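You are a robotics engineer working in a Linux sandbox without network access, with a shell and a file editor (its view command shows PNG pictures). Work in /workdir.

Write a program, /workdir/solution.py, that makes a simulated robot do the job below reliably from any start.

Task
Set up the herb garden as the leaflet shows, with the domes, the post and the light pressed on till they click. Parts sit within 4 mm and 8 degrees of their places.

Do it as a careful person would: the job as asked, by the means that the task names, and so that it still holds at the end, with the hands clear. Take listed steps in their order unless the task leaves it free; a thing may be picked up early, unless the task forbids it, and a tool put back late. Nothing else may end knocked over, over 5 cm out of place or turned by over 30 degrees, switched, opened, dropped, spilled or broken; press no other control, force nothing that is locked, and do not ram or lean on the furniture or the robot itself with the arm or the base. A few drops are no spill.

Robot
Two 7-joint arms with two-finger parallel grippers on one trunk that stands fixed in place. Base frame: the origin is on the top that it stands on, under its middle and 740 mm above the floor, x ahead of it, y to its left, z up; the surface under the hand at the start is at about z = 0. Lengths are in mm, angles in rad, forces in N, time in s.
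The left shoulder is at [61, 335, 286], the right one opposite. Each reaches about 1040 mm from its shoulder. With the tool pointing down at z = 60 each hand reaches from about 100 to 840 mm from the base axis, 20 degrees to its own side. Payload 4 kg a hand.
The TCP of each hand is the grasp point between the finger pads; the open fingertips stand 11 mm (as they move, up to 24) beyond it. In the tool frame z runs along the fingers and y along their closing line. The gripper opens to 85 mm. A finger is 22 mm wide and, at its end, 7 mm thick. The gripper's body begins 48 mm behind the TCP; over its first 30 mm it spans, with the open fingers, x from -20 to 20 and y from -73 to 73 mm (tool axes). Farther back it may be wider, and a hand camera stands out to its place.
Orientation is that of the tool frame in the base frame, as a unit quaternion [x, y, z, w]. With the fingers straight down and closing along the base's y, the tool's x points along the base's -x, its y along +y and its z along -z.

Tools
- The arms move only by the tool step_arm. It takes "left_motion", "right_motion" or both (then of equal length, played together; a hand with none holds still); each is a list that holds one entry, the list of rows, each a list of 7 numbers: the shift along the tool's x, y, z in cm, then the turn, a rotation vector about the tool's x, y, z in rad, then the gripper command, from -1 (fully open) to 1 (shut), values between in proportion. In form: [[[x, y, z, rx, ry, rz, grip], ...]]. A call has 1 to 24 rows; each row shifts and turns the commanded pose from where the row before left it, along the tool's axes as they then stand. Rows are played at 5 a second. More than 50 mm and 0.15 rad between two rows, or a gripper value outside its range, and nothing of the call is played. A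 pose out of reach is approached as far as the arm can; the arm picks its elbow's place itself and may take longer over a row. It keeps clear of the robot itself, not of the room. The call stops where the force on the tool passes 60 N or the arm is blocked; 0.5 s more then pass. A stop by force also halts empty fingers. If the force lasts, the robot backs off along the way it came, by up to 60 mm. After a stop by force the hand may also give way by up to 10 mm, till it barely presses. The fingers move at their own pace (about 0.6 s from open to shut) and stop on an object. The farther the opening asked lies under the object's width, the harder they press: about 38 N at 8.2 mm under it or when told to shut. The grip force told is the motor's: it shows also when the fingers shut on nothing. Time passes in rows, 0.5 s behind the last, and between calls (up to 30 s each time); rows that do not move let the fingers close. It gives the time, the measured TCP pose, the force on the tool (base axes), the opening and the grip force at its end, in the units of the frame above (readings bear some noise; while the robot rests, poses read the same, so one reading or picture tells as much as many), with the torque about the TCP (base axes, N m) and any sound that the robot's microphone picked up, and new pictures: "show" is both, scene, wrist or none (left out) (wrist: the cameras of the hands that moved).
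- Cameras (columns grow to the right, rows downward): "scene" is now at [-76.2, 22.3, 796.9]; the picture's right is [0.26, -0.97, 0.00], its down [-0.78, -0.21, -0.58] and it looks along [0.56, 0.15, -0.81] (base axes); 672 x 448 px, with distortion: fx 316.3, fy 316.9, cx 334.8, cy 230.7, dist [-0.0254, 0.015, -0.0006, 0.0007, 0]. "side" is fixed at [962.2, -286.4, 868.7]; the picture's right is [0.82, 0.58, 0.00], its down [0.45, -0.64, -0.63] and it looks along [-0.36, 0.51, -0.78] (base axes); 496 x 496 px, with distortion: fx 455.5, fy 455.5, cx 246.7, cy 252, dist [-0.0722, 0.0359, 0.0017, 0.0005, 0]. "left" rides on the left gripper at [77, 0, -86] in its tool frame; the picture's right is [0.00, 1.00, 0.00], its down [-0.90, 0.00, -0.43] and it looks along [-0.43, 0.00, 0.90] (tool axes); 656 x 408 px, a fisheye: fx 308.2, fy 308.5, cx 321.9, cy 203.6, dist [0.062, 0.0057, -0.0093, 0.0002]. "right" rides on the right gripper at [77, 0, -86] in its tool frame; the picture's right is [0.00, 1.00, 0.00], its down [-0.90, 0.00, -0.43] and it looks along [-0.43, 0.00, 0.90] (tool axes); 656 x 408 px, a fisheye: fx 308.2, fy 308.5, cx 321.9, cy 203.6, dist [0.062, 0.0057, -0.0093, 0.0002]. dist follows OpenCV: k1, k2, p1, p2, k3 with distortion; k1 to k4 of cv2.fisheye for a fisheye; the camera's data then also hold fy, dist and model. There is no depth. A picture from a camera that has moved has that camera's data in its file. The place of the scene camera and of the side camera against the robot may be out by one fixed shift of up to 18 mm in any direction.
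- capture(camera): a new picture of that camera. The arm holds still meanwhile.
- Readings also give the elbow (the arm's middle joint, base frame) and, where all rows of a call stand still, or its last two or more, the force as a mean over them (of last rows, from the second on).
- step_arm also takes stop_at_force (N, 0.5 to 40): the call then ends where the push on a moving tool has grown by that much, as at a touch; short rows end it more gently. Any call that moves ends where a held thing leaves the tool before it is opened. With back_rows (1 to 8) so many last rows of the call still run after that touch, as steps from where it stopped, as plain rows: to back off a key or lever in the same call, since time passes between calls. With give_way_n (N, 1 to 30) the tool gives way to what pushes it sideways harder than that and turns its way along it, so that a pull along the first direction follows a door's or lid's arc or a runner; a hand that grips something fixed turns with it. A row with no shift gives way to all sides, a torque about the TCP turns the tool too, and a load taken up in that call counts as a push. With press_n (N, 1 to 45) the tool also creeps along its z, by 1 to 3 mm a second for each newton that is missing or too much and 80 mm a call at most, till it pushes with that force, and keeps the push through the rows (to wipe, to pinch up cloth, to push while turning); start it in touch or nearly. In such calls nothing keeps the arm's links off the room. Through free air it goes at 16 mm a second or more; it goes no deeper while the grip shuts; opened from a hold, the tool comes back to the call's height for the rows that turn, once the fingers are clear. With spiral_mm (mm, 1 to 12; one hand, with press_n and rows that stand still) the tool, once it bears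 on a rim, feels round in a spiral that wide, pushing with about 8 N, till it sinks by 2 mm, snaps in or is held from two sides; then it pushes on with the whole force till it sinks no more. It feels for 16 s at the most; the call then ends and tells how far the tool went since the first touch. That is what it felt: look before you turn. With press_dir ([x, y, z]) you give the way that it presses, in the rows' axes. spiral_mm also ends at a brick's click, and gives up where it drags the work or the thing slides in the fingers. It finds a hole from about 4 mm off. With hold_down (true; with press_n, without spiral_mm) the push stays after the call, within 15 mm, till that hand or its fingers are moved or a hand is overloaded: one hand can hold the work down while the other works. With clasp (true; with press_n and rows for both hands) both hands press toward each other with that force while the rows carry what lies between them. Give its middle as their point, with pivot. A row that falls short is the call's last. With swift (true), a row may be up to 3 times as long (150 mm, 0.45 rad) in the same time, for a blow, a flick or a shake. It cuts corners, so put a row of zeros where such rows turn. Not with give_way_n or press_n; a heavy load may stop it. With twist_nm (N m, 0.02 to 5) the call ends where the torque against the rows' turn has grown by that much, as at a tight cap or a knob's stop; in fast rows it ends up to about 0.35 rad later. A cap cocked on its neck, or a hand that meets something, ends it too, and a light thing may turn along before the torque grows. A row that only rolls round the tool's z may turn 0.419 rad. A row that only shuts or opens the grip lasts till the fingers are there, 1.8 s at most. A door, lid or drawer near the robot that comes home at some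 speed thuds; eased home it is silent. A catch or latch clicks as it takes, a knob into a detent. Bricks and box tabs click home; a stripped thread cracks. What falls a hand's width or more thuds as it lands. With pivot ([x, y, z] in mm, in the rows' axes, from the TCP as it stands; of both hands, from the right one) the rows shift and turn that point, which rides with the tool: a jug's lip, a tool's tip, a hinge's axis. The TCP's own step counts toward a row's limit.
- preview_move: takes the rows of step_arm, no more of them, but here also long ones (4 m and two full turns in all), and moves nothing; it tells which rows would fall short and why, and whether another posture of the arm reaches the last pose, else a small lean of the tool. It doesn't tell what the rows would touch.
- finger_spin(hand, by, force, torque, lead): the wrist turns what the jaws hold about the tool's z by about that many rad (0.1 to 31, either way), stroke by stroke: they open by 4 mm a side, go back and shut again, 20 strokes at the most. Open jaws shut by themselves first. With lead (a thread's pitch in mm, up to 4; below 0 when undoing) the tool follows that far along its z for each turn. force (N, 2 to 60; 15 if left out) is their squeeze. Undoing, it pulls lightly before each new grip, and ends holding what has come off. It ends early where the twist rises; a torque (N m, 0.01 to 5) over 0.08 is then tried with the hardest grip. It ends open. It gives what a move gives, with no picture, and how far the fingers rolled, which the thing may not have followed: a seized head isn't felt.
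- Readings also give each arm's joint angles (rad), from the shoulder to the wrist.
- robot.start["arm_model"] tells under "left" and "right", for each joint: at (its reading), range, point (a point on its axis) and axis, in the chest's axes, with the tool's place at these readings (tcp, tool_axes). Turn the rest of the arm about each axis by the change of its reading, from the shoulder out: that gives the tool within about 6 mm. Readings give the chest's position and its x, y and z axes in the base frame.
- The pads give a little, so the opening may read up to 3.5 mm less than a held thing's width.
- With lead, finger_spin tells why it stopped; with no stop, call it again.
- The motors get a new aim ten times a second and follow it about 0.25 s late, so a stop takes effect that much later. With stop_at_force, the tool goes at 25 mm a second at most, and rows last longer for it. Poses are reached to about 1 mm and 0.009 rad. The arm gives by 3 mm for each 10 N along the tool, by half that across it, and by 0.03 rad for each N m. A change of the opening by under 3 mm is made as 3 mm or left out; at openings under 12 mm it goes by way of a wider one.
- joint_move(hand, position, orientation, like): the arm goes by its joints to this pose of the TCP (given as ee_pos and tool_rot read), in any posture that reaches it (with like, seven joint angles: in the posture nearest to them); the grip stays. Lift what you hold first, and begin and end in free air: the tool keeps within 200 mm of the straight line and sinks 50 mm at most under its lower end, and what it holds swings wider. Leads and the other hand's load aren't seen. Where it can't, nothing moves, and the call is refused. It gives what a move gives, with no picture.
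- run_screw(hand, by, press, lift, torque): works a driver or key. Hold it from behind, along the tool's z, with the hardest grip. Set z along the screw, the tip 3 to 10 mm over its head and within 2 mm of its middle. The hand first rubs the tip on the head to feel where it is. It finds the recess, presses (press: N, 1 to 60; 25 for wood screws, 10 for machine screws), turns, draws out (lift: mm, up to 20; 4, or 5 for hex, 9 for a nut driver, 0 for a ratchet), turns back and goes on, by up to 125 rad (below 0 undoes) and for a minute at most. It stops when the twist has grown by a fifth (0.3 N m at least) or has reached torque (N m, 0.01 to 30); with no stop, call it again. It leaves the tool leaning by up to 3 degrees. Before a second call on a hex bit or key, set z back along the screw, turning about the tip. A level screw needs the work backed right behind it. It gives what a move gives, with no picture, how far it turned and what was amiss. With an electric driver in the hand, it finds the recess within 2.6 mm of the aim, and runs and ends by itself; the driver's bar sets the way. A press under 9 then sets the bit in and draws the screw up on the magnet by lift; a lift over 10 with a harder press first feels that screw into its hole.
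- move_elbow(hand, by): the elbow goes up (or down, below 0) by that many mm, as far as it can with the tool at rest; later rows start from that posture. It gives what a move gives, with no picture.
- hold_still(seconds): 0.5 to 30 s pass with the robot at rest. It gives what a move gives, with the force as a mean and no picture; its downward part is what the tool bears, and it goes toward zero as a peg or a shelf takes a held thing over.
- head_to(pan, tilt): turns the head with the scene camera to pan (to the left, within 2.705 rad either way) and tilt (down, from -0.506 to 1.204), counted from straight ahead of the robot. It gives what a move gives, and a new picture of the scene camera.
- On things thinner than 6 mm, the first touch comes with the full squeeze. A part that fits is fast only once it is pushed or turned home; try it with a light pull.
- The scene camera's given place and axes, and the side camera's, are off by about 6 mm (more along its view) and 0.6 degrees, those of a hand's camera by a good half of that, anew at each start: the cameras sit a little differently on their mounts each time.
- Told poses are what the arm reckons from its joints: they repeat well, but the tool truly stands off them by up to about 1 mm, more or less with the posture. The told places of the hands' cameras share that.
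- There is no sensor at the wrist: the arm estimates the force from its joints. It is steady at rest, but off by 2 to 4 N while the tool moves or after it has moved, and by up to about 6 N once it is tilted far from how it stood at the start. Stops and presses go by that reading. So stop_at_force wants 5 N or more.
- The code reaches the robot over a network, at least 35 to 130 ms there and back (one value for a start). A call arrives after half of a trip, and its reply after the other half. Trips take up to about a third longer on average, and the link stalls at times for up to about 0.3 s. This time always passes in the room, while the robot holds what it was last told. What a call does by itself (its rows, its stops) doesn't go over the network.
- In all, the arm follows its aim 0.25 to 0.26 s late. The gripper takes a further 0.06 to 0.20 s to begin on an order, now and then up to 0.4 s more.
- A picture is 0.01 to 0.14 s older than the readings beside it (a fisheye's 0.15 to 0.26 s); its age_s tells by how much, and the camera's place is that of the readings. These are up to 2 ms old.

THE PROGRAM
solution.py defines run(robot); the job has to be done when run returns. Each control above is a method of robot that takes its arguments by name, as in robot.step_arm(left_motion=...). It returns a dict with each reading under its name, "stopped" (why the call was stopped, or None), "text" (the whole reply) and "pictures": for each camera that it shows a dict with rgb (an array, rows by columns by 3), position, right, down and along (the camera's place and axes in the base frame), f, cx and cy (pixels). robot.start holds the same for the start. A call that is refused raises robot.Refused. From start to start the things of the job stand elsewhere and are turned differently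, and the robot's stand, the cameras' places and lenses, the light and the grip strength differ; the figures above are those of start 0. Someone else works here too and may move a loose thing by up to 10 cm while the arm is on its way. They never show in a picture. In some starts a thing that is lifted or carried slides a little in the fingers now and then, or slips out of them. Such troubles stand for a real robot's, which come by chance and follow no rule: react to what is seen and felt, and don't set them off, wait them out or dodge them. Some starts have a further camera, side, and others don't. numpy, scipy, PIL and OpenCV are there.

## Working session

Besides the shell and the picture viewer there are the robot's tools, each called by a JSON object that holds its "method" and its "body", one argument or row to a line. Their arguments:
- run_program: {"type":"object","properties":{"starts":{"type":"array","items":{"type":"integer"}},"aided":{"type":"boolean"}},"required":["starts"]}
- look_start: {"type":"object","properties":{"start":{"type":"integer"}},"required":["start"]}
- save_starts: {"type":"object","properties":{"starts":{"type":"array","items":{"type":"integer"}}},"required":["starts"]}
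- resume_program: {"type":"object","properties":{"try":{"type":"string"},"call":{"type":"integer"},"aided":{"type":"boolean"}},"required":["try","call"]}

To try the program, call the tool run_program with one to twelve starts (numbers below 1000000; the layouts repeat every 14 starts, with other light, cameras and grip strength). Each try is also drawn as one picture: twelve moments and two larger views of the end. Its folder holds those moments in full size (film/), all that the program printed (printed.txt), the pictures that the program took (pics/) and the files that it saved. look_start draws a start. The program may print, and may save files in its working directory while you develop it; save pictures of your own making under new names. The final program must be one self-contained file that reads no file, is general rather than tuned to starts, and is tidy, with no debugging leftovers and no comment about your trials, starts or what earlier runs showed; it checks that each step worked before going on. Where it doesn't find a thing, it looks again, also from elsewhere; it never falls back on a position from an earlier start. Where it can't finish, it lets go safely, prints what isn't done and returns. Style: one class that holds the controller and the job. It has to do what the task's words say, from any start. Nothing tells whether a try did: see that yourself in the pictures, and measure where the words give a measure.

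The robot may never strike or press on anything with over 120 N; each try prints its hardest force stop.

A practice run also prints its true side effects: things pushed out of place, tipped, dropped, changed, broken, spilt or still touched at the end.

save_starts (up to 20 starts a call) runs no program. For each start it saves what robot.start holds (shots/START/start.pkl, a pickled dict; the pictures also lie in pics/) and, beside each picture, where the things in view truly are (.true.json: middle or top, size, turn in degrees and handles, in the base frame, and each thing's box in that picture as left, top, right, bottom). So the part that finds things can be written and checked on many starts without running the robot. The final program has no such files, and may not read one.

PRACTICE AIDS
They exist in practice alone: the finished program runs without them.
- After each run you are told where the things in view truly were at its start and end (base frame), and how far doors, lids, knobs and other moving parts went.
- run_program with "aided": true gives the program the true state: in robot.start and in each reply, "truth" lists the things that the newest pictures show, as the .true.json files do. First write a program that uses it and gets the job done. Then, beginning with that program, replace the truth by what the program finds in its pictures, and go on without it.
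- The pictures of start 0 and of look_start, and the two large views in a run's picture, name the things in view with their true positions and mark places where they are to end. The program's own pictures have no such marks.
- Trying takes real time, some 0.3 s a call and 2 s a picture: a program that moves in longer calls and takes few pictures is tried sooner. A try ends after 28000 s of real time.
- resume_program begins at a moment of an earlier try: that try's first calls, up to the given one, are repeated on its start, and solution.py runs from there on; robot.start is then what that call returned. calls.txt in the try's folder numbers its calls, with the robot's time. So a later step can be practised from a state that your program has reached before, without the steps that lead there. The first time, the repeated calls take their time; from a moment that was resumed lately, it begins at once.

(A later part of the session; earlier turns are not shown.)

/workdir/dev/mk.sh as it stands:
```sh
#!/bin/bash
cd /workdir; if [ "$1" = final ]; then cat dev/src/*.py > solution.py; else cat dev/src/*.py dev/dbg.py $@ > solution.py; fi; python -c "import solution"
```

```bash
cd /workdir; cat dev/src/d3_find.py; cat dev/kit.py; cat dev/ed.py
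```

```text
    # ------------------------------------------------------------ finding things

    def of_kind(self, *parts):
        return [thing for part in parts for thing in self.things if thing.kind is part]

    def hulls(self, views):
        """For each cell of the grid and each colour, how well the views agree that the cell has that colour.

        Pixels that a known thing accounts for count for little.
        """
        cells = GRID.reshape(-1, 3)
        total = np.zeros((len(cells), len(PALETTE) + 1), np.float32)
        for view in views:
            pixels = np.vstack([project(view, some).astype(np.float32) for some in np.array_split(cells, 40)])
            seen = np.flatnonzero(sample(view.clear, pixels) > 0.99)
            if self.tank.pose is not None:
                behind = seen[sample(shadow(view, TANK.solids, self.tank.pose), pixels[seen]) > 0]
                hidden = blocked(view.camera[:3, 3], cells[behind], TANK.solids, self.tank.pose)
                seen = np.setdiff1d(seen, behind[hidden], True)
            shares = {colour: share / np.float32(255) for colour, share in view.shares.items()}
            shares["black"] += shares["brown"]
            for thing in self.obstacles():
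                covered = shadow(view, thing.kind.solids, thing.pose) > 0
                for colour in {"white", "black"} if thing.kind is LEAFLET else set(thing.kind.edges.colour) - {""}:
                    shares[colour] = np.where(covered, np.minimum(shares[colour], 0.35), shares[colour])
            total[seen] += sample(np.dstack([*shares.values(), view.clear]), pixels[seen])
        return (total[:, :-1] / np.maximum(total[:, -1:], 2)).reshape(GRID.shape[:3] + (-1,))

    @staticmethod
    def guesses(part, hulls, rests, floors):
        """Resting poses in which a kind of thing fills its colours' hulls, with their scores, the best first."""
        def values(spots, cells, colours):
            x, y, z = (np.clip(spots[:, axis, None] + cells[:, axis], 0, GRID.shape[axis] - 1) for axis in range(3))
            return hulls[x, y, z, colours] ** (2 if part is POST else 3)

        stride = 1 + int(part.radius / 110)
        spots = np.argwhere(np.ones(GRID.shape[:2] + (1,), bool)[::stride, ::stride]) * stride
        out = []
        for rest in rests:
            pairs, colours = template(part, rest)
            dark = colours == colours.max()
            headings = np.arange(0, 360, 360 if part.round and abs(rest[2, 2]) > 0.99 else min(10, 900 // part.radius))
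            for pose in np.concatenate([shift(z=floor) @ turn("z", headings) for floor in floors]):
                inner, outer = np.round(apply(pose, pairs) / CELL).astype(int).swapaxes(0, 1)
                near = spots[values(spots, inner[dark][:10], colours[dark][:10]).mean(1) > 0.15]
                for some, least in ((np.flatnonzero(dark)[:30], 0.08), (slice(None), 0.12)):
                    gain = values(near, inner[some], colours[some]) - values(near, outer[some], colours[some])
                    score = (gain.mean(1) + gain[:, dark[some]].mean(1)) / 2
                    near, score = near[score > least], score[score > least]
                out += [(score[i], shift(*GRID[tuple(near[i])]) @ pose @ rest, rest) for i in np.argsort(-score)[:60]]
        return sorted(out, key=lambda guess: -guess[0])

    def find(self, part, views, hulls, floors=(0,), within=(-np.inf, np.inf)):
        """Looks for the missing things of a kind between two values of x; those that it finds get their poses."""
        missing = [thing for thing in self.missing() if thing.kind is part]
        if not missing:
            return
        enough = 6 + 6 * len(missing) if part.round or part is POST else 3
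        searches = [(part.rests, floors, 0.0, enough)]
        if any(thing.fell for thing in missing):
            searches.append((part.tumbles, range(0, 101, 10), 0.04, enough + 15))
        found, chosen = [], []
        for rests, heights, doubt, enough in searches:
            tried = []
            for score, pose, rest in self.guesses(part, hulls, rests, heights):
                middle, reach = apply(pose, [part.middle])[0], min(0.7 * part.radius, 60)
                if (any(np.linalg.norm(middle - at) < reach and way is rest and axis @ pose[:3, 2] > 0.88
                        for at, way, axis in tried) or not within[0] < middle[0] < within[1]
                        or self.inland(middle) < 0 or not self.can_rest(part, pose)):
                    continue
                tried.append((middle, rest, pose[:3, 2]))
                found += [(agreement - doubt + 0.1 * score, guess)
                          for agreement, guess in self.try_guess(part, pose, views) if agreement - doubt > 0.52]
                chosen = []
                for _, guess in sorted(found, key=lambda option: -option[0]):
                    if not self.overlaps(part, guess.pose, chosen):
                        chosen.append(guess)
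                if len(tried) >= enough * (1 if len(chosen) >= len(missing) else 3):
                    break
        for thing, guess in zip(missing, chosen):
            thing.pose = guess.pose
            self.fit([thing], views, [FLAT if part in (TANK, *SCENERY) else LOOSE], (4, 2.5, 2))
            self.level(thing, views)

    def try_guess(self, part, pose, views):
        """Fits a guessed pose and its twins to the views; yields those that could be true, with their agreements."""
        reaches = (25, 16, 10, 6, 3, 2) if part is LEAFLET else (10, 6, 3, 2)
        for twin in self.twins(part, pose):
            guess = Record(kind=part, pose=pose @ twin)
            self.fit([guess], views, [FLAT if part in (TANK, *SCENERY) else LOOSE], reaches)
            agreement, shown = self.agreement([guess], views)
            if part is POST and agreement < 0.35:
                return
            if agreement > 0.5 and shown > 0.6 * part.radius and self.can_rest(part, guess.pose):
                yield agreement, guess

    @staticmethod
    def twins(part, pose):
        return turn("z", AROUND[::2]) if part is POST and lean(pose) < 30 else part.twins

    def can_rest(self, part, pose):
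        """Whether a thing at a pose would be borne by something, without being sunk into anything."""
        boards = self.of_kind(PARTS_BOARD, FAR_BOARD)
        if part in (TANK, *SCENERY):
            return "board" in part.name or not self.overlaps(part, pose, self.obstacles(*boards))
        points = apply(pose, part.skin)
        height = points[:, 2] - np.nan_to_num(self.bare_height(points))
        unseen = BOARD_TOP * (sum(board.pose is not None for board in boards) < 2)
        borne = min(height.min() - unseen, self.gaps(pose[None], part.skin, self.obstacles())[0]) < 9
        sunk = min(np.percentile(height, 10), np.median(height[points[:, 2] < points[:, 2].min() + 4])) < -3.5
        return borne and not sunk and not self.overlaps(part, pose, self.obstacles(*boards))

    def level(self, thing, views):
        """Stands a thing that is all but upright truly so, and gives a round one a level x axis."""
        if thing.kind.round:
            axis = thing.pose[:3, 2]
            thing.pose = (shift(*thing.pose[:3, 3]) @ turn("z", np.degrees(np.arctan2(axis[0], -axis[1])))
                          @ turn("x", lean(thing.pose)))
        floors = np.array([0, BOARD_TOP, DECK_TOP])
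        floor = floors[np.abs(floors - thing.pose[2, 3]).argmin()]
        if thing.kind is DOME and lean(thing.pose) < 45 and thing.pose[2, 3] < 20:
            self.rest_dome(thing, views)
        elif lean(thing.pose) < (4 if thing.kind.round else 1) and abs(thing.pose[2, 3] - floor) < 2.5:
            thing.pose = shift(*thing.pose[:2, 3], floor) @ turn("z", heading_of(thing.pose))
            self.fit([thing], views, [FLAT], (3, 2))

    def rest_dome(self, dome, views):
        """A dome's outline hardly tells its tilt, so it is tried both flat and leaning on a board's edge."""
        around = apply(turn("z", np.arange(0, 360, 2.0)), [[24, 0, 0]])[:, 0]
        start, options = dome.pose, []
        for tilts, bonus in (([0], 0.02), (np.arange(8, 28), 0)):
            dome.pose = start
            heading, tilt = (grid.ravel() for grid in np.meshgrid(np.arange(0, 360, 10), tilts))
            for _ in range(3):
                x, y, _ = apply(dome.pose, [DOME.middle])[0]
                poses = shift(x, y) @ turn("z", heading) @ turn("x", tilt) @ shift(*-DOME.middle)
                rim = apply(poses, around)
                height = (np.nan_to_num(self.bare_height(rim)) - rim[..., 2]).max(1)
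                dome.pose = shift(z=height.min()) @ poses[height.argmin()]
                self.fit([dome], views, [(3, 3, 0.05, 0.03, 0.03, 0.03)], (4, 2))
            if not options or height.min() < options[0][2] + 1:
                options.append((self.agreement([dome], views)[0] + bonus, dome.pose, height.min()))
        dome.pose = max(options, key=lambda option: option[0])[1]

    @staticmethod
    def overlaps(part, pose, things):
        """Whether a thing at a pose would lie partly within one of the things."""
        core = apply(pose, part.middle + 0.7 * (part.skin - part.middle))
        return any((distance(body, apply(inverse(thing.pose), core), 1.0) < 0).mean() > 0.1
                   for thing in things for body in thing.kind.solids)

    def inland(self, points):
        """How far points lie within the table's outline."""
        return -(points[..., :2] @ self.table[:, :2].T + self.table[:, 2]).max(-1)

    def bare_height(self, points):
        """The height of the table or board under points; not a number off the table."""
        height = np.where(self.inland(points) > 25, 0.0, np.nan)
        for board in self.of_kind(PARTS_BOARD, FAR_BOARD):
            if board.pose is not None:
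                local = apply(inverse(board.pose), points * [1, 1, 0] + [0, 0, 5])
                height[distance(board.kind.solids[0], local, 1.0) < 0] = BOARD_TOP
        return height

    def calibrate(self, views):
        """Finds the colour cast, the table's outline and how the camera truly sits on the hand."""
        self.balance(views)
        for view in views:
            self.develop(view)
        hulls = self.hulls(views)
        top = cv2.erode((hulls[:, :, 0, :2].sum(2) > 0.6).astype(np.uint8), np.ones((3, 3), np.uint8))
        _, labels, sizes, _ = cv2.connectedComponentsWithStats(top)
        cells = np.isin(labels, 1 + np.flatnonzero(sizes[1:, cv2.CC_STAT_AREA] > 300))
        self.table = ConvexHull(GRID[:, :, 0, :2][cells]).equations - [0, 0, 1.5 * CELL]
        marks = [Record(kind=part, pose=pose) for part in (TANK, DECK) for pose in
                 [pose for _, pose, _ in self.guesses(part, hulls, part.rests, (0,))[:40]
                  if not self.overlaps(part, pose, self.obstacles())][:1]]
        self.fit(marks, views, [(8, 8, 10 * (mark.kind is DECK) + 0.05, 0.03, 0.03, 6) for mark in marks],
                 (14, 10, 7, 4, 2.5, 2), mount=True)
        self.calibrated = True
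        for view in views:
            self.develop(view)

    def find_missing(self, views):
        """Looks for all missing things in the views; returns whether none is missing any more."""
        self.find_in_place(self.garden(), views)
        if self.tank.pose is None:
            self.find_garden(views)
        if self.tank.pose is not None:
            self.find_in_seats(views)
            for thing in self.things:
                self.find_in_place([thing], views)
            sides = {PARTS_BOARD.name: (-np.inf, self.tank.pose[0, 3]), FAR_BOARD.name: (self.tank.pose[0, 3], np.inf)}
            floors = (0, BOARD_TOP, DECK_TOP if self.seats[0].thing else DECK_TOP - 6)
            for parts in ((*SCENERY, DECK), (LIGHT, PLUG, DOME), (BASKET, POST)):
                if any(thing.pose is None for thing in self.of_kind(*parts)):
                    hulls = self.hulls(views)
                    for part in parts:
                        self.find(part, views, hulls, (0,) if part in SCENERY else floors,
                                  sides.get(part.name, (-np.inf, np.inf)))
        return not self.missing()

    def find_in_place(self, things, views):
        """Looks whether missing things, as one body, are still about where they were last seen."""
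        first = things[0]
        if first.pose is None and first.last is not None and not (first.fell and first.kind.round):
            for thing in things:
                thing.pose = thing.last
            loose = not first.seated and first.kind not in SCENERY
            if not self.follow(things, views, LOOSE if loose else FLAT, 0.68 if first.kind is POST else 0.6):
                for thing in things:
                    thing.pose = None
            elif loose:
                self.level(first, views)

    def find_garden(self, views):
        """Finds the tank, by the deck once that is on it, and with it all that has been fitted."""
        deck = self.seats[0].thing
        if deck is None:
            return self.find(TANK, views, self.hulls(views))
        self.find(DECK, views, self.hulls(views), (deck.last[2, 3],))
        if deck.pose is None:
            return
        options = []
        for twin in (0, 180):
            swing = turn("z", heading_of(deck.pose) + twin - heading_of(deck.last))
            move = shift(*deck.pose[:2, 3], 0) @ swing @ shift(*-deck.last[:2, 3], 0)
            guess = Record(kind=TANK, pose=move @ self.tank.last)
            options.append((self.agreement([guess], views)[0] + 0.05 * move[0, 0], move))
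        for thing in self.garden():
            thing.pose = max(options, key=lambda option: option[0])[1] @ thing.last
        self.follow(self.garden(), views)

    def find_in_seats(self, views):
        """Looks for missing parts in the free seats."""
        for seat in self.seats:
            thing = next((thing for thing in self.of_kind(seat.kind) if thing.pose is None), None)
            if thing and seat.thing is None and seat.carrier.thing:
                thing.pose = self.seat_poses(seat)[0]
                if self.follow([thing], views, LOOSE if seat.kind is DOME else IN_SEAT, 0.62):
                    self.take_seat(thing)
                else:
                    thing.pose = None

    def survey(self):
        """Looks over the table, calibrates the camera and finds everything."""
        views = self.look_from([pointing(*place) for place in SURVEY])
        self.calibrate(views)
        if not self.find_missing(views):
            self.search(views)
        self.fit(self.things, views, [FLAT if lean(thing.pose) < 0.5 else LOOSE for thing in self.things],
                 (3, 2, 2), mount=True)
        for thing in self.things:
            self.level(thing, views)

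    def search_rounds(self, surveyed):
        """Tool poses to look from, round by round: where a missing thing was, over the whole table, then elsewhere."""
        places = [apply(thing.last, [thing.kind.middle])[0] for thing in self.missing() if thing.last is not None]
        if places:
            yield self.vantages(np.r_[places[0][:2], 40], 4, 200.0)
        if not surveyed:
            yield [shift(z=self.skyline()) @ pointing(*place) for place in SURVEY]
        for x in (230, 450, 700, 950):
            yield np.concatenate([self.vantages(np.array([x, y, 20.0]), 3) for y in (60, 340)])

    def search(self, views=()):
        """Looks for what is missing till it is found. From the third round on, a part may lie in any way."""
        views = list(views)
        for number, tools in enumerate(self.search_rounds(bool(views))):
            for thing in self.missing():
                thing.fell |= number >= 2 and bool(thing.kind.grips) and not thing.seated
            fresh = self.look_from(tools)
            views += fresh
            self.lose_moved(fresh, self.garden())
            if self.find_missing(views):
                return
        self.things = [thing for thing in self.things if thing.pose is not None or thing.kind not in SCENERY]
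        if self.missing():
            raise Stuck("not found: " + ", ".join(thing.kind.name for thing in self.missing()))

    # ------------------------------------------------------------ keeping track

    def garden(self):
        return [thing for thing in self.things if thing.seated]

    def lose(self, thing, fell=False):
        """Notes that a thing has to be looked for; after a fall it may lie in any way."""
        thing.fell = fell
        for other in self.garden() if thing.seated else [thing]:
            if other.pose is not None:
                other.last, other.pose = other.pose, None

    def follow(self, things, views, spread=FLAT, least=0.5):
        """Fits things, as one body, to new views; returns whether they are there, or None if too little shows."""
        before = [thing.pose for thing in things]
        if self.agreement(things, views)[1] < 5 * len(things) ** 0.8 + 15 * (self.tank in things):
            return None
        self.fit(things, views, [spread], (np.clip(2 * spread[0], 4, 10), 4, 2.5, 2))
        there = bool(self.agreement(things, views)[0] > least)
        if not there:
            for thing, pose in zip(things, before):
                thing.pose = pose
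        return there

    def measure_garden(self):
        """Looks at the tank and all that is on it from several sides."""
        views = self.look_from(self.vantages(apply(self.tank.pose, [[0, 20, DECK_TOP]])[0], 3))
        if not self.follow(self.garden(), views):
            self.lose(self.tank)
            raise Setback("the tank has been moved")
        return views

    def lose_moved(self, views, but):
        """Gives up for lost the things that the views don't show where they were, and returns them."""
        gone = []
        for thing in self.placed(*but):
            agreement, shown = self.agreement([thing], views)
            if agreement < 0.3 and shown > max(18, thing.kind.radius / 3):
                pose = thing.pose
                if not self.follow([thing], views, STEADY, 0.45):
                    gone.append(thing)
                thing.pose = pose
        for thing in gone:
            self.lose(thing)
        return gone

    def check(self, view, *but, least=0.35):
        """Makes sure that what a view shows is where it was; returns how the garden stands off its place in it.

        That small offset is the error of the arm's posture there, so it holds for what the hand does next.
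        """
        garden = self.garden()
        before = [thing.pose for thing in garden]
        gone = [self.tank] if self.follow(garden, [view], STEADY, least) is False else []
        offset = self.tank.pose @ inverse(before[0])
        for thing, pose in zip(garden, before):
            thing.pose = pose
        gone += self.lose_moved([view], [*but, *garden])
        if self.tank in gone:
            self.lose(self.tank)
        if gone:
            raise Setback("moved: " + ", ".join(thing.kind.name for thing in gone))
        if apart(before[0], offset @ before[0])[0] > 4.5:
            self.garden_measured = False
            raise Setback("the tank has shifted")
        return offset

    def fit_in_hand(self, view):
        """Measures how the held thing sits between the fingers: it may have slid, swung, rolled or given way.

        Returns how well the view bears that out.
        """
        thing, part, best = self.held, self.held.kind, None
        holds = [thing.in_hand] + [hold for hold in self.as_gripped if max(apart(thing.in_hand, hold)) > 2.5]
        rolls = [0] + both_ways(7, 14) if part is POST and self.grip.width > 20 else [0]
        squash = np.diag([1, min((view.width - 0.8) / self.grip.width, 1) if part is DOME else 1, 1, 1])
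        near = (1.5, 0.4, 1.0, 1.5, 1 if part is POST else 2, 1.5), (5, 3, 2, 1.5)
        far = (6, 0.6, 6, 3, 12 if part.round else 3, 3), (14, 10, 7, 4, 2.5, 1.5)
        doubt = 0.1 if part.round else 0.13 if part is POST and lean(thing.pose) > 45 else 0.05
        tries = [(0, near, 0.0), (0, far, doubt)]
        if not part.round:
            tries += [(swing, near, doubt) for swing in both_ways(7, 15, 25)]
        if part is LIGHT:
            tries += [(swing, far, 0.25) for swing in both_ways(7, 15, 25)]
        for hold, roll, (swing, (spread, reaches), penalty) in product(holds, rolls, tries):
            start = turn("y", swing) @ hold @ turn("z", roll)
            thing.pose = view.tool @ squash @ start
            self.fit([thing], [view], [spread], reaches, [view.tool])
            agreement = self.agreement([thing], [view])[0] - penalty - abs(roll) / 400
            if best is None or agreement > best[0]:
                best = agreement, thing.pose @ inverse(squash @ start) @ start
        thing.pose = best[1]
        thing.in_hand = inverse(view.tool) @ thing.pose
        return best[0]
import time,pickle,sys,json,glob,os
_P=sorted(glob.glob('/workdir/dev/src/*.py'))
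_src=''.join(open(f).read() for f in _P)+open('/workdir/dev/truthkit.py').read()
open('/tmp/_all.py','w').write(_src); exec(compile(_src,'/tmp/_all.py','exec'))
np.set_printoptions(precision=2,suppress=True,linewidth=170)
def new(st):
    st=dict(st); st['pictures']={'left':{'position':apply(motion(st['left_ee_pos'],Rotation.from_quat(st['left_tool_rot']).as_rotvec()),[CAMERA])[0]}}
    return HerbGarden(Record(start=st))
def loadrun(d,names):
    st=pickle.load(open(d+'/start.pkl','rb')) if os.path.exists(d+'/start.pkl') else pickle.load(open('/workdir/shots/3/start.pkl','rb'))
    g=new(st); g.views=[]; recs=[]
    for n in names:
        r=pickle.load(open(f'{d}/{n}.pkl','rb')); p=r['pictures']['left']
        if 'tool' in r: tool=r['tool']
        else:
            tool=np.eye(4); tool[:3,3]=r['pose'][0]; tool[:3,:3]=r['pose'][1]
        g.views.append(g.make_view(p,tool,r.get('w',85))); recs.append(r)
    return g,recs
def bgr(view): return (255*(np.clip(view.image[:,:,::-1]/255,0,1))**0.75).astype(np.uint8).copy()
STARTS=[28,29,30,31,32,33,34,35,39,40,41]
def survey(s,names=None,mount=True):
    d=f'/workdir/runs/015_start{s}'
    g,recs=loadrun(d,names or [f's{i}' for i in range(13)])
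    if mount:
        m=np.load(d+'/mount.npy'); g.mount=m if m.shape==(4,4) else motion(m[:3],np.radians(m[3:])); g.calibrated=True
    g.balance(g.views)
    for v in g.views: g.develop(v)
    seen=[]
    for r in [pickle.load(open(d+'/start.pkl','rb'))]+recs:
        for t in r['truth']:
            if not any(u['name']==t['name'] and np.linalg.norm(np.subtract(u['centre'],t['centre']))<15 for u in seen): seen.append(t)
    g.truth=truth_things(seen)
    return g

LAB={'wood':(90,160,210),'green':(40,140,40),'brown':(0,0,230),'blue':(255,160,0),'white':(255,255,255),'black':(120,0,120)}
def labels(v): return (sum(v.shares[k][...,None]*np.array(c) for k,c in LAB.items())*(.3+.7*v.clear[...,None])).astype(np.uint8)
def tile(ims,cols,out='/tmp/m.png'):
    ims=list(ims); H=max(i.shape[0] for i in ims); W=max(i.shape[1] for i in ims)
    ims=[np.pad(i,((0,H-i.shape[0]),(0,W-i.shape[1]),(0,0))) for i in ims]
    while len(ims)%cols: ims.append(np.zeros_like(ims[0]))
    cv2.imwrite(out,np.vstack([np.hstack(ims[i:i+cols]) for i in range(0,len(ims),cols)]))
def overlay(g,v,things,scale=1,crop=None,reach=2.5,found=True):
    im=bgr(v); o=np.zeros(2)
    if crop is not None:
        P=np.vstack([project(v,apply(t.pose,t.kind.corners)) for t in crop]); lo=np.clip(P.min(0)-12,0,[640,390]).astype(int); hi=np.clip(P.max(0)+12,lo+8,[656,408]).astype(int)
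        im=im[lo[1]:hi[1],lo[0]:hi[0]]; o=lo
        if scale>20: scale=scale/max(im.shape[:2])
    im=cv2.resize(im,None,fx=scale,fy=scale,interpolation=cv2.INTER_CUBIC)
    for t in things:
        f=g.match_edges(v,t,reach)
        if not f: continue
        px=project(v,f.points); n=unit(project(v,f.points+.1*unit(f.pull))-px)
        for p,nn,of,st,ol in zip(px,n,f.offset,f.strength,f.outline):
            q=lambda p: tuple(np.round(((p-o+.5)*scale-.5)*16).astype(int))
            cv2.circle(im,q(p),16,(0,0,255) if ol else (255,0,255),-1,cv2.LINE_AA,4)
            if found and st>.15: cv2.line(im,q(p),q(p+of*nn),(0,255,255),1,cv2.LINE_AA,4)
    return im
def twist(m): return np.r_[m[:3,3],np.degrees(rotvec(m))]
def yaw(p): return np.degrees(np.arctan2(p[1,0],p[0,0]))
def centre(t): return apply(t.pose,[t.kind.middle])[0]
def restore(d,n):
    r=pickle.load(open(f'{d}/v{n:03d}.pkl','rb')); st=r['state']
    g=new(pickle.load(open(d+'/start.pkl','rb')))
    g.mount,g.gain,g.table,g.reply,g.calibrated=st['mount'],st['gain'],st['table'],st['reply'],True
    for t,u in zip(g.things,st['things']):
        for k in ('pose','last','in_hand','seated','clicked','fell'): setattr(t,k,u.get(k))
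    if len(st['things'])<16: g.things[-1].pose=shift(570,-2,0)
    g.held=g.things[st['held']] if st['held'] is not None else None
    for s,i in zip(g.seats,st['seats']): s.thing=g.things[i] if i is not None else None
    g.grip=Record(**st['grip']) if st['grip'] else None; g.opening=st['opening']
    g.as_gripped=inverse(between(g.grip.hold,g.grip.tool,[0,.5,1] if apart(g.grip.hold,g.grip.tool)[1]>1 else [0])) if g.grip else None
    g.biases=[st['bias']] if 'bias' in st else [r['pictures']['left']['position']-apply(r['tool'],[CAMERA])[0]]
    return g,g.make_view(r['pictures']['left'],g.tool(),r['w']),r
def restore_plan(d,n):
    st=pickle.load(open(f'{d}/plan{n:03d}.pkl','rb'))
    g=new(pickle.load(open(d+'/start.pkl','rb')))
    g.mount,g.gain,g.table,g.reply,g.calibrated=st['mount'],st['gain'],st['table'],st['reply'],True
    for t,u in zip(g.things,st['things']):
        for k in ('pose','last','in_hand','seated','clicked','fell'): setattr(t,k,u.get(k))
    if len(st['things'])<16: g.things[-1].pose=shift(570,-2,0)
    g.held=g.things[st['held']] if st['held'] is not None else None
    for s,i in zip(g.seats,st['seats']): s.thing=g.things[i] if i is not None else None
    g.grip=Record(**st['grip']) if st['grip'] else None; g.opening=st['opening']; g.biases=[st.get('bias',np.zeros(3))]
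    return g
def cut(f, a, b, new):
    p='/workdir/dev/src/'+f if '/' not in f else f; s=open(p).read(); i=s.index(a); j=s.index(b,i) if b else len(s)
    open(p,'w').write(s[:i]+new+s[j:])
def sub(f, a, b):
    p='/workdir/dev/src/'+f if '/' not in f else f; s=open(p).read(); assert s.count(a)==1,(f,a,s.count(a)); open(p,'w').write(s.replace(a,b))
```

```bash
cd /workdir; cp -r dev/src dev/src_v7; dev/mk.sh final; awk 'length>120' solution.py | wc -l; wc -l solution.py; grep -n "truth\|open(\|pickle\|print(" solution.py; python -m pyflakes solution.py 2>/dev/null | head
```

```text
0
2018 solution.py
1999:            print("Stopping:", stuck)
2002:            print("Setback:", setback)
2014:        print("Not done: " + ", ".join(undone) if undone else "The herb garden is set up.")
```

{"method": "run_program", "body": {
  "starts": [95,96,97,98,99]
}}

```text
start 95: the program ran to its end; ended at 634 s after 429 calls; force stops 0; side effects: none; picture: runs/035_start95/film.png
truly, at the start (base frame, mm): herb garden tank middle [607.0, 170.0, 39.0], turned 87.0 degrees; grow deck middle [800.0, 183.0, 22.0], turned 86.0 degrees; grow basket middle [300.0, 376.0, 19.0], turned 139.0 degrees; peat plug middle [158.0, 323.0, 38.0], turned 15.0 degrees; grow basket middle [396.0, 220.0, 36.0], turned -14.0 degrees; peat plug middle [221.0, 174.0, 38.0], turned 26.0 degrees; grow basket middle [393.0, 139.0, 36.0], turned 78.0 degrees; peat plug middle [302.0, 103.0, 38.0], turned -179.0 degrees; grow dome middle [229.0, 281.0, 25.0], turned -179.0 degrees; grow dome middle [401.0, 348.0, 20.0], turned 24.0 degrees; grow dome middle [234.0, 101.0, 25.0], turned -179.0 degrees; lamp post middle [174.0, 190.0, 24.0], turned 1.0 degrees; grow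 light middle [1018.0, 181.0, 19.0], turned -28.0 degrees; herb garden leaflet middle [619.0, -96.0, 133.0], turned -176.0 degrees; herb garden parts board middle [278.0, 193.0, 12.0], turned -179.0 degrees
truly, at the end (base frame, mm): herb garden tank middle [607.0, 170.0, 39.0], turned 87.0 degrees; grow deck middle [624.0, 169.0, 84.0], turned 87.0 degrees; grow basket middle [619.0, 83.0, 69.0], turned -50.0 degrees; peat plug middle [623.0, 169.0, 74.0], turned -135.0 degrees; grow basket middle [628.0, 254.0, 69.0], turned -59.0 degrees; peat plug middle [628.0, 255.0, 74.0], turned 12.0 degrees; grow basket middle [624.0, 169.0, 69.0], turned 51.0 degrees; peat plug middle [618.0, 84.0, 74.0], turned -145.0 degrees; grow dome middle [628.0, 254.0, 101.0], turned 109.0 degrees; grow dome middle [624.0, 169.0, 101.0], turned -61.0 degrees; grow dome middle [619.0, 83.0, 101.0], turned 138.0 degrees; lamp post middle [550.0, 173.0, 150.0], turned 87.0 degrees; grow light middle [592.0, 170.0, 242.0], turned 87.0 degrees; herb garden leaflet middle [619.0, -96.0, 133.0], turned -176.0 degrees
The herb garden is set up.

start 96: the program ran to its end; ended at 712 s after 485 calls; force stops 0; side effects: none; picture: runs/035_start96/film.png
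truly, at the start (base frame, mm): herb garden tank middle [575.0, 172.0, 39.0], turned -180.0 degrees; grow deck middle [807.0, 215.0, 22.0], turned -95.0 degrees; grow basket middle [360.0, 273.0, 36.0], turned 73.0 degrees; peat plug middle [435.0, 376.0, 12.0], turned 139.0 degrees; grow basket middle [369.0, 202.0, 36.0], turned -180.0 degrees; peat plug middle [297.0, 202.0, 38.0], turned -180.0 degrees; grow basket middle [393.0, 109.0, 36.0], turned -13.0 degrees; peat plug middle [297.0, 112.0, 38.0], turned -180.0 degrees; grow dome middle [248.0, 349.0, 25.0], turned 89.0 degrees; grow dome middle [160.0, 44.0, 21.0], turned -162.0 degrees; grow dome middle [229.0, 112.0, 25.0], turned -180.0 degrees; lamp post middle [171.0, 202.0, 24.0], turned 0.0 degrees; grow light middle [1024.0, 210.0, 21.0], turned -168.0 degrees; herb garden leaflet middle [599.0, -94.0, 133.0], turned -178.0 degrees; herb garden parts board middle [275.0, 202.0, 12.0], turned -180.0 degrees
truly, at the end (base frame, mm): herb garden tank middle [555.0, 255.0, 39.0], turned -177.0 degrees; grow deck middle [554.0, 271.0, 84.0], turned -177.0 degrees; grow basket middle [555.0, 271.0, 69.0], turned 81.0 degrees; peat plug middle [642.0, 275.0, 74.0], turned 93.0 degrees; grow basket middle [469.0, 267.0, 69.0], turned -167.0 degrees; peat plug middle [554.0, 271.0, 74.0], turned -168.0 degrees; grow basket middle [640.0, 275.0, 69.0], turned 5.0 degrees; peat plug middle [468.0, 266.0, 74.0], turned -153.0 degrees; grow dome middle [469.0, 267.0, 101.0], turned 81.0 degrees; grow dome middle [555.0, 271.0, 101.0], turned -64.0 degrees; grow dome middle [640.0, 275.0, 101.0], turned -171.0 degrees; lamp post middle [557.0, 198.0, 150.0], turned -177.0 degrees; grow light middle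 [555.0, 240.0, 242.0], turned -177.0 degrees; herb garden leaflet middle [599.0, -94.0, 133.0], turned -178.0 degrees
Setback: moved: tank
The herb garden is set up.

start 97: the program ran to its end; ended at 660 s after 446 calls; force stops 0; side effects: none; picture: runs/035_start97/film.png
truly, at the start (base frame, mm): herb garden tank middle [583.0, 170.0, 39.0], turned 75.0 degrees; grow deck middle [856.0, 198.0, 22.0], turned -89.0 degrees; grow basket middle [368.0, 282.0, 36.0], turned 35.0 degrees; peat plug middle [272.0, 319.0, 38.0], turned -168.0 degrees; grow basket middle [352.0, 193.0, 36.0], turned -179.0 degrees; peat plug middle [238.0, 241.0, 38.0], turned 69.0 degrees; grow basket middle [354.0, 103.0, 36.0], turned -179.0 degrees; peat plug middle [282.0, 102.0, 38.0], turned -179.0 degrees; grow dome middle [220.0, 158.0, 25.0], turned -50.0 degrees; grow dome middle [154.0, 355.0, 21.0], turned 160.0 degrees; grow dome middle [192.0, 34.0, 23.0], turned 13.0 degrees; lamp post middle [154.0, 190.0, 24.0], turned 1.0 degrees; grow light middle [1008.0, 201.0, 21.0], turned -89.0 degrees; herb garden leaflet middle [601.0, -101.0, 133.0], turned -179.0 degrees; herb garden parts board middle [258.0, 191.0, 12.0], turned -179.0 degrees
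truly, at the end (base frame, mm): herb garden tank middle [584.0, 170.0, 39.0], turned 75.0 degrees; grow deck middle [600.0, 165.0, 84.0], turned -105.0 degrees; grow basket middle [600.0, 166.0, 69.0], turned -23.0 degrees; peat plug middle [578.0, 83.0, 74.0], turned -115.0 degrees; grow basket middle [622.0, 248.0, 69.0], turned -109.0 degrees; peat plug middle [622.0, 247.0, 74.0], turned 163.0 degrees; grow basket middle [578.0, 84.0, 69.0], turned 150.0 degrees; peat plug middle [599.0, 166.0, 74.0], turned -152.0 degrees; grow dome middle [578.0, 84.0, 101.0], turned 15.0 degrees; grow dome middle [622.0, 248.0, 101.0], turned 38.0 degrees; grow dome middle [600.0, 166.0, 101.0], turned 151.0 degrees; lamp post middle [529.0, 184.0, 150.0], turned 75.0 degrees; grow light middle [569.0, 173.0, 242.0], turned 75.0 degrees; herb garden leaflet middle [601.0, -101.0, 133.0], turned -179.0 degrees
Setback: stopped in row 4 (left hand): the arm was blocked; the commanded pose is now the measured one
The herb garden is set up.

start 98: the program ran to its end; ended at 624 s after 424 calls; force stops 0; side effects: none; picture: runs/035_start98/film.png
truly, at the start (base frame, mm): herb garden tank middle [552.0, 225.0, 39.0], turned -87.0 degrees; grow deck middle [743.0, 197.0, 22.0], turned -91.0 degrees; grow basket middle [229.0, 276.0, 36.0], turned 82.0 degrees; peat plug middle [422.0, 279.0, 12.0], turned 127.0 degrees; grow basket middle [357.0, 200.0, 36.0], turned 180.0 degrees; peat plug middle [394.0, 364.0, 28.0], turned 73.0 degrees; grow basket middle [373.0, 127.0, 36.0], turned 44.0 degrees; peat plug middle [284.0, 111.0, 38.0], turned 180.0 degrees; grow dome middle [285.0, 346.0, 25.0], turned 97.0 degrees; grow dome middle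 [217.0, 201.0, 25.0], turned 180.0 degrees; grow dome middle [216.0, 111.0, 25.0], turned 180.0 degrees; lamp post middle [159.0, 201.0, 24.0], turned 0.0 degrees; grow light middle [958.0, 198.0, 21.0], turned 4.0 degrees; herb garden leaflet middle [594.0, -105.0, 133.0], turned 172.0 degrees; herb garden parts board middle [263.0, 201.0, 12.0], turned 180.0 degrees
truly, at the end (base frame, mm): herb garden tank middle [551.0, 225.0, 39.0], turned -87.0 degrees; grow deck middle [535.0, 223.0, 84.0], turned -87.0 degrees; grow basket middle [531.0, 308.0, 69.0], turned 152.0 degrees; peat plug middle [532.0, 309.0, 74.0], turned 106.0 degrees; grow basket middle [536.0, 223.0, 69.0], turned 139.0 degrees; peat plug middle [535.0, 222.0, 74.0], turned 37.0 degrees; grow basket middle [541.0, 138.0, 69.0], turned 13.0 degrees; peat plug middle [540.0, 137.0, 74.0], turned -156.0 degrees; grow dome middle [531.0, 308.0, 101.0], turned 87.0 degrees; grow dome middle [536.0, 223.0, 101.0], turned 151.0 degrees; grow dome middle [541.0, 138.0, 101.0], turned 174.0 degrees; lamp post middle [608.0, 228.0, 150.0], turned -87.0 degrees; grow light middle [566.0, 227.0, 242.0], turned -88.0 degrees; herb garden leaflet middle [594.0, -105.0, 133.0], turned 172.0 degrees
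The herb garden is set up.

start 99: the program ran to its end; ended at 691 s after 445 calls; force stops 0; side effects: none; picture: runs/035_start99/film.png
truly, at the start (base frame, mm): herb garden tank middle [561.0, 208.0, 39.0], turned 103.0 degrees; grow deck middle [805.0, 265.0, 22.0], turned -95.0 degrees; grow basket middle [394.0, 325.0, 36.0], turned -95.0 degrees; peat plug middle [292.0, 293.0, 38.0], turned 104.0 degrees; grow basket middle [406.0, 214.0, 36.0], turned -74.0 degrees; peat plug middle [323.0, 202.0, 38.0], turned 179.0 degrees; grow basket middle [393.0, 111.0, 36.0], turned 179.0 degrees; peat plug middle [321.0, 112.0, 38.0], turned 179.0 degrees; grow dome middle [303.0, 362.0, 22.0], turned 119.0 degrees; grow dome middle [255.0, 204.0, 25.0], turned 179.0 degrees; grow dome middle [253.0, 114.0, 25.0], turned 179.0 degrees; lamp post middle [197.0, 205.0, 24.0], turned -1.0 degrees; grow light middle [968.0, 176.0, 21.0], turned 82.0 degrees; herb garden leaflet middle [512.0, -104.0, 133.0], turned -173.0 degrees; herb garden parts board middle [301.0, 203.0, 12.0], turned 179.0 degrees
truly, at the end (base frame, mm): herb garden tank middle [561.0, 208.0, 39.0], turned 103.0 degrees; grow deck middle [576.0, 212.0, 84.0], turned 103.0 degrees; grow basket middle [577.0, 212.0, 69.0], turned -97.0 degrees; peat plug middle [556.0, 296.0, 74.0], turned 112.0 degrees; grow basket middle [595.0, 128.0, 69.0], turned -110.0 degrees; peat plug middle [595.0, 129.0, 74.0], turned -173.0 degrees; grow basket middle [556.0, 296.0, 69.0], turned 163.0 degrees; peat plug middle [577.0, 212.0, 74.0], turned 173.0 degrees; grow dome middle [577.0, 212.0, 101.0], turned 28.0 degrees; grow dome middle [556.0, 296.0, 101.0], turned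 150.0 degrees; grow dome middle [595.0, 128.0, 101.0], turned 138.0 degrees; lamp post middle [505.0, 195.0, 150.0], turned 104.0 degrees; grow light middle [546.0, 205.0, 242.0], turned 104.0 degrees; herb garden leaflet middle [512.0, -104.0, 133.0], turned -173.0 degrees
Setback: the deck doesn't go in
Setback: stopped in row 4 (left hand): the held thing left the tool; the commanded pose is now the measured one
The herb garden is set up.
```

View /workdir/runs/035_start99/film.png

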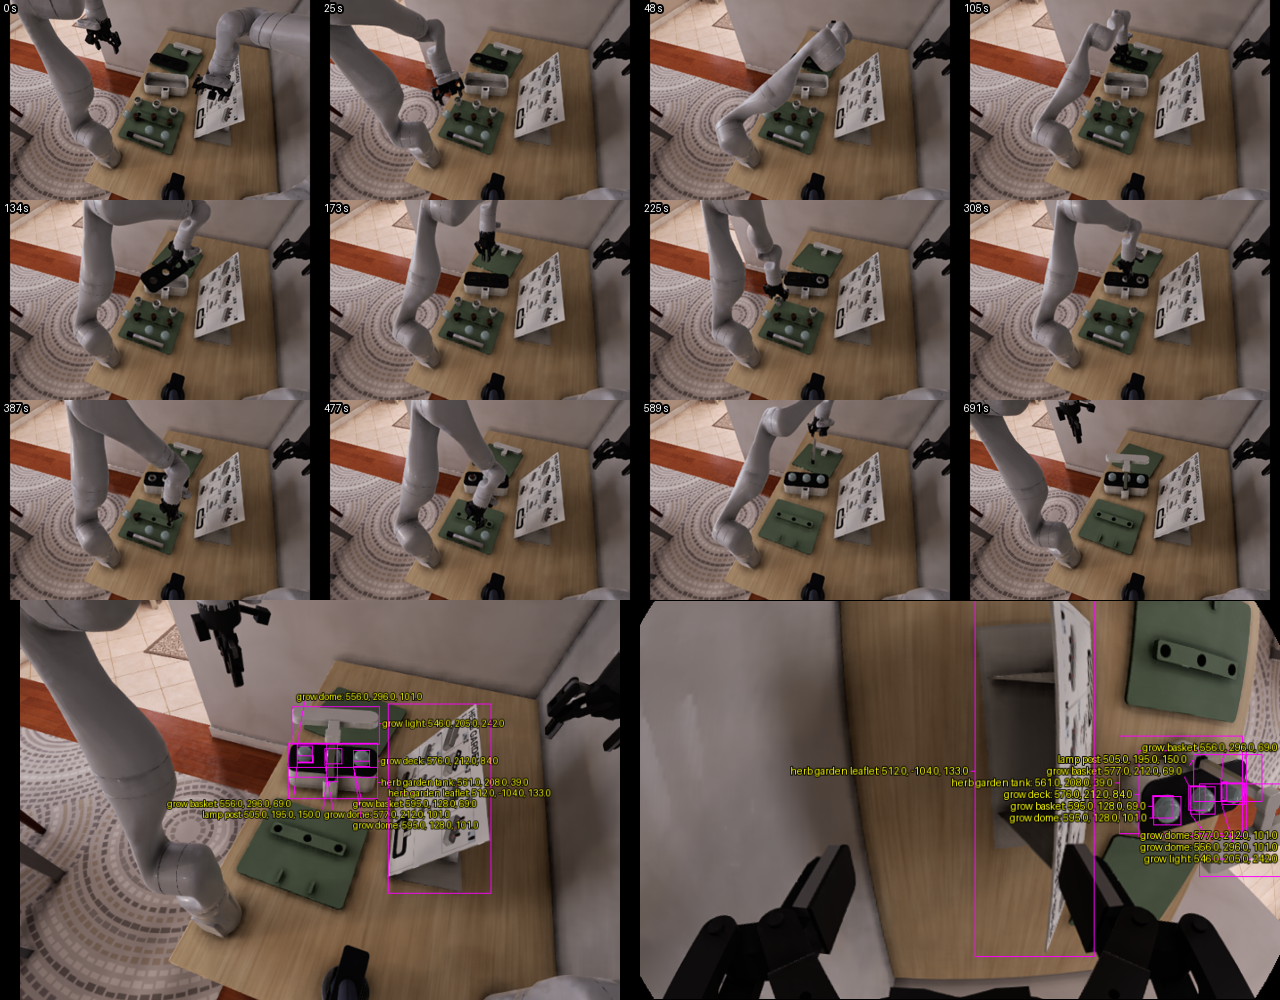

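```bash
cd /workdir; cat dev/t29.py | head -40; ls runs/035_start99; cat runs/035_start99/printed.txt
```

```text
import pickle,glob,re,sys,numpy as np
np.set_printoptions(precision=1,suppress=True,linewidth=170)
R={}
for d in sorted(sum([glob.glob('runs/%s_*'%a) for a in sys.argv[1:]],[])):
    fs=sorted(glob.glob(d+'/v*.pkl'))
    if not fs or 'is set up' not in open(d+'/log.txt').read(): continue
    seen={}
    for f in fs[-40:]:
        T=pickle.load(open(f,'rb'))['truth']
        for u in T:
            n=u['name'].split()[-1]
            if n in('tank','deck','post','light'): seen[n,0,0]=u
    if not seen: continue
    t=seen['tank',0,0]; a=np.radians(t['yaw']); M=np.array([[np.cos(a),np.sin(a),0],[-np.sin(a),np.cos(a),0],[0,0,1]])
    loc=lambda u: M@(np.array(u['centre'])-t['centre'])+[0,16,39]
    for f in fs[-60:]:
        for u in pickle.load(open(f,'rb'))['truth']:
            n=u['name'].split()[-1]; p=loc(u)
            if n in('basket','plug','dome') and abs(p[1])<15 and 60<p[2]<104 and abs(p[0])<100: seen[n,round(p[0]/86),1]=u
    for (n,i,_),u in seen.items():
        if n!='tank': R.setdefault(n,[]).append(np.r_[loc(u)-[86*i,{'post':73.5,'light':30.7}.get(n,0),0],u['tilt'],u['foot_top_z'][0]])
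for n,v in R.items():
    v=np.array(v); r=np.hypot(v[:,0],v[:,1]); print(n,len(v),'mean',v.mean(0),'sd',v.std(0),'xy worst',np.sort(r)[-5:],'tilt max',v[:,3].max(),'z',v[:,2].min(),v[:,2].max())
calls.txt
film
film.png
pics
printed.txt
solution.py
Setback: the deck doesn't go in
Setback: stopped in row 4 (left hand): the held thing left the tool; the commanded pose is now the measured one
The herb garden is set up.
```

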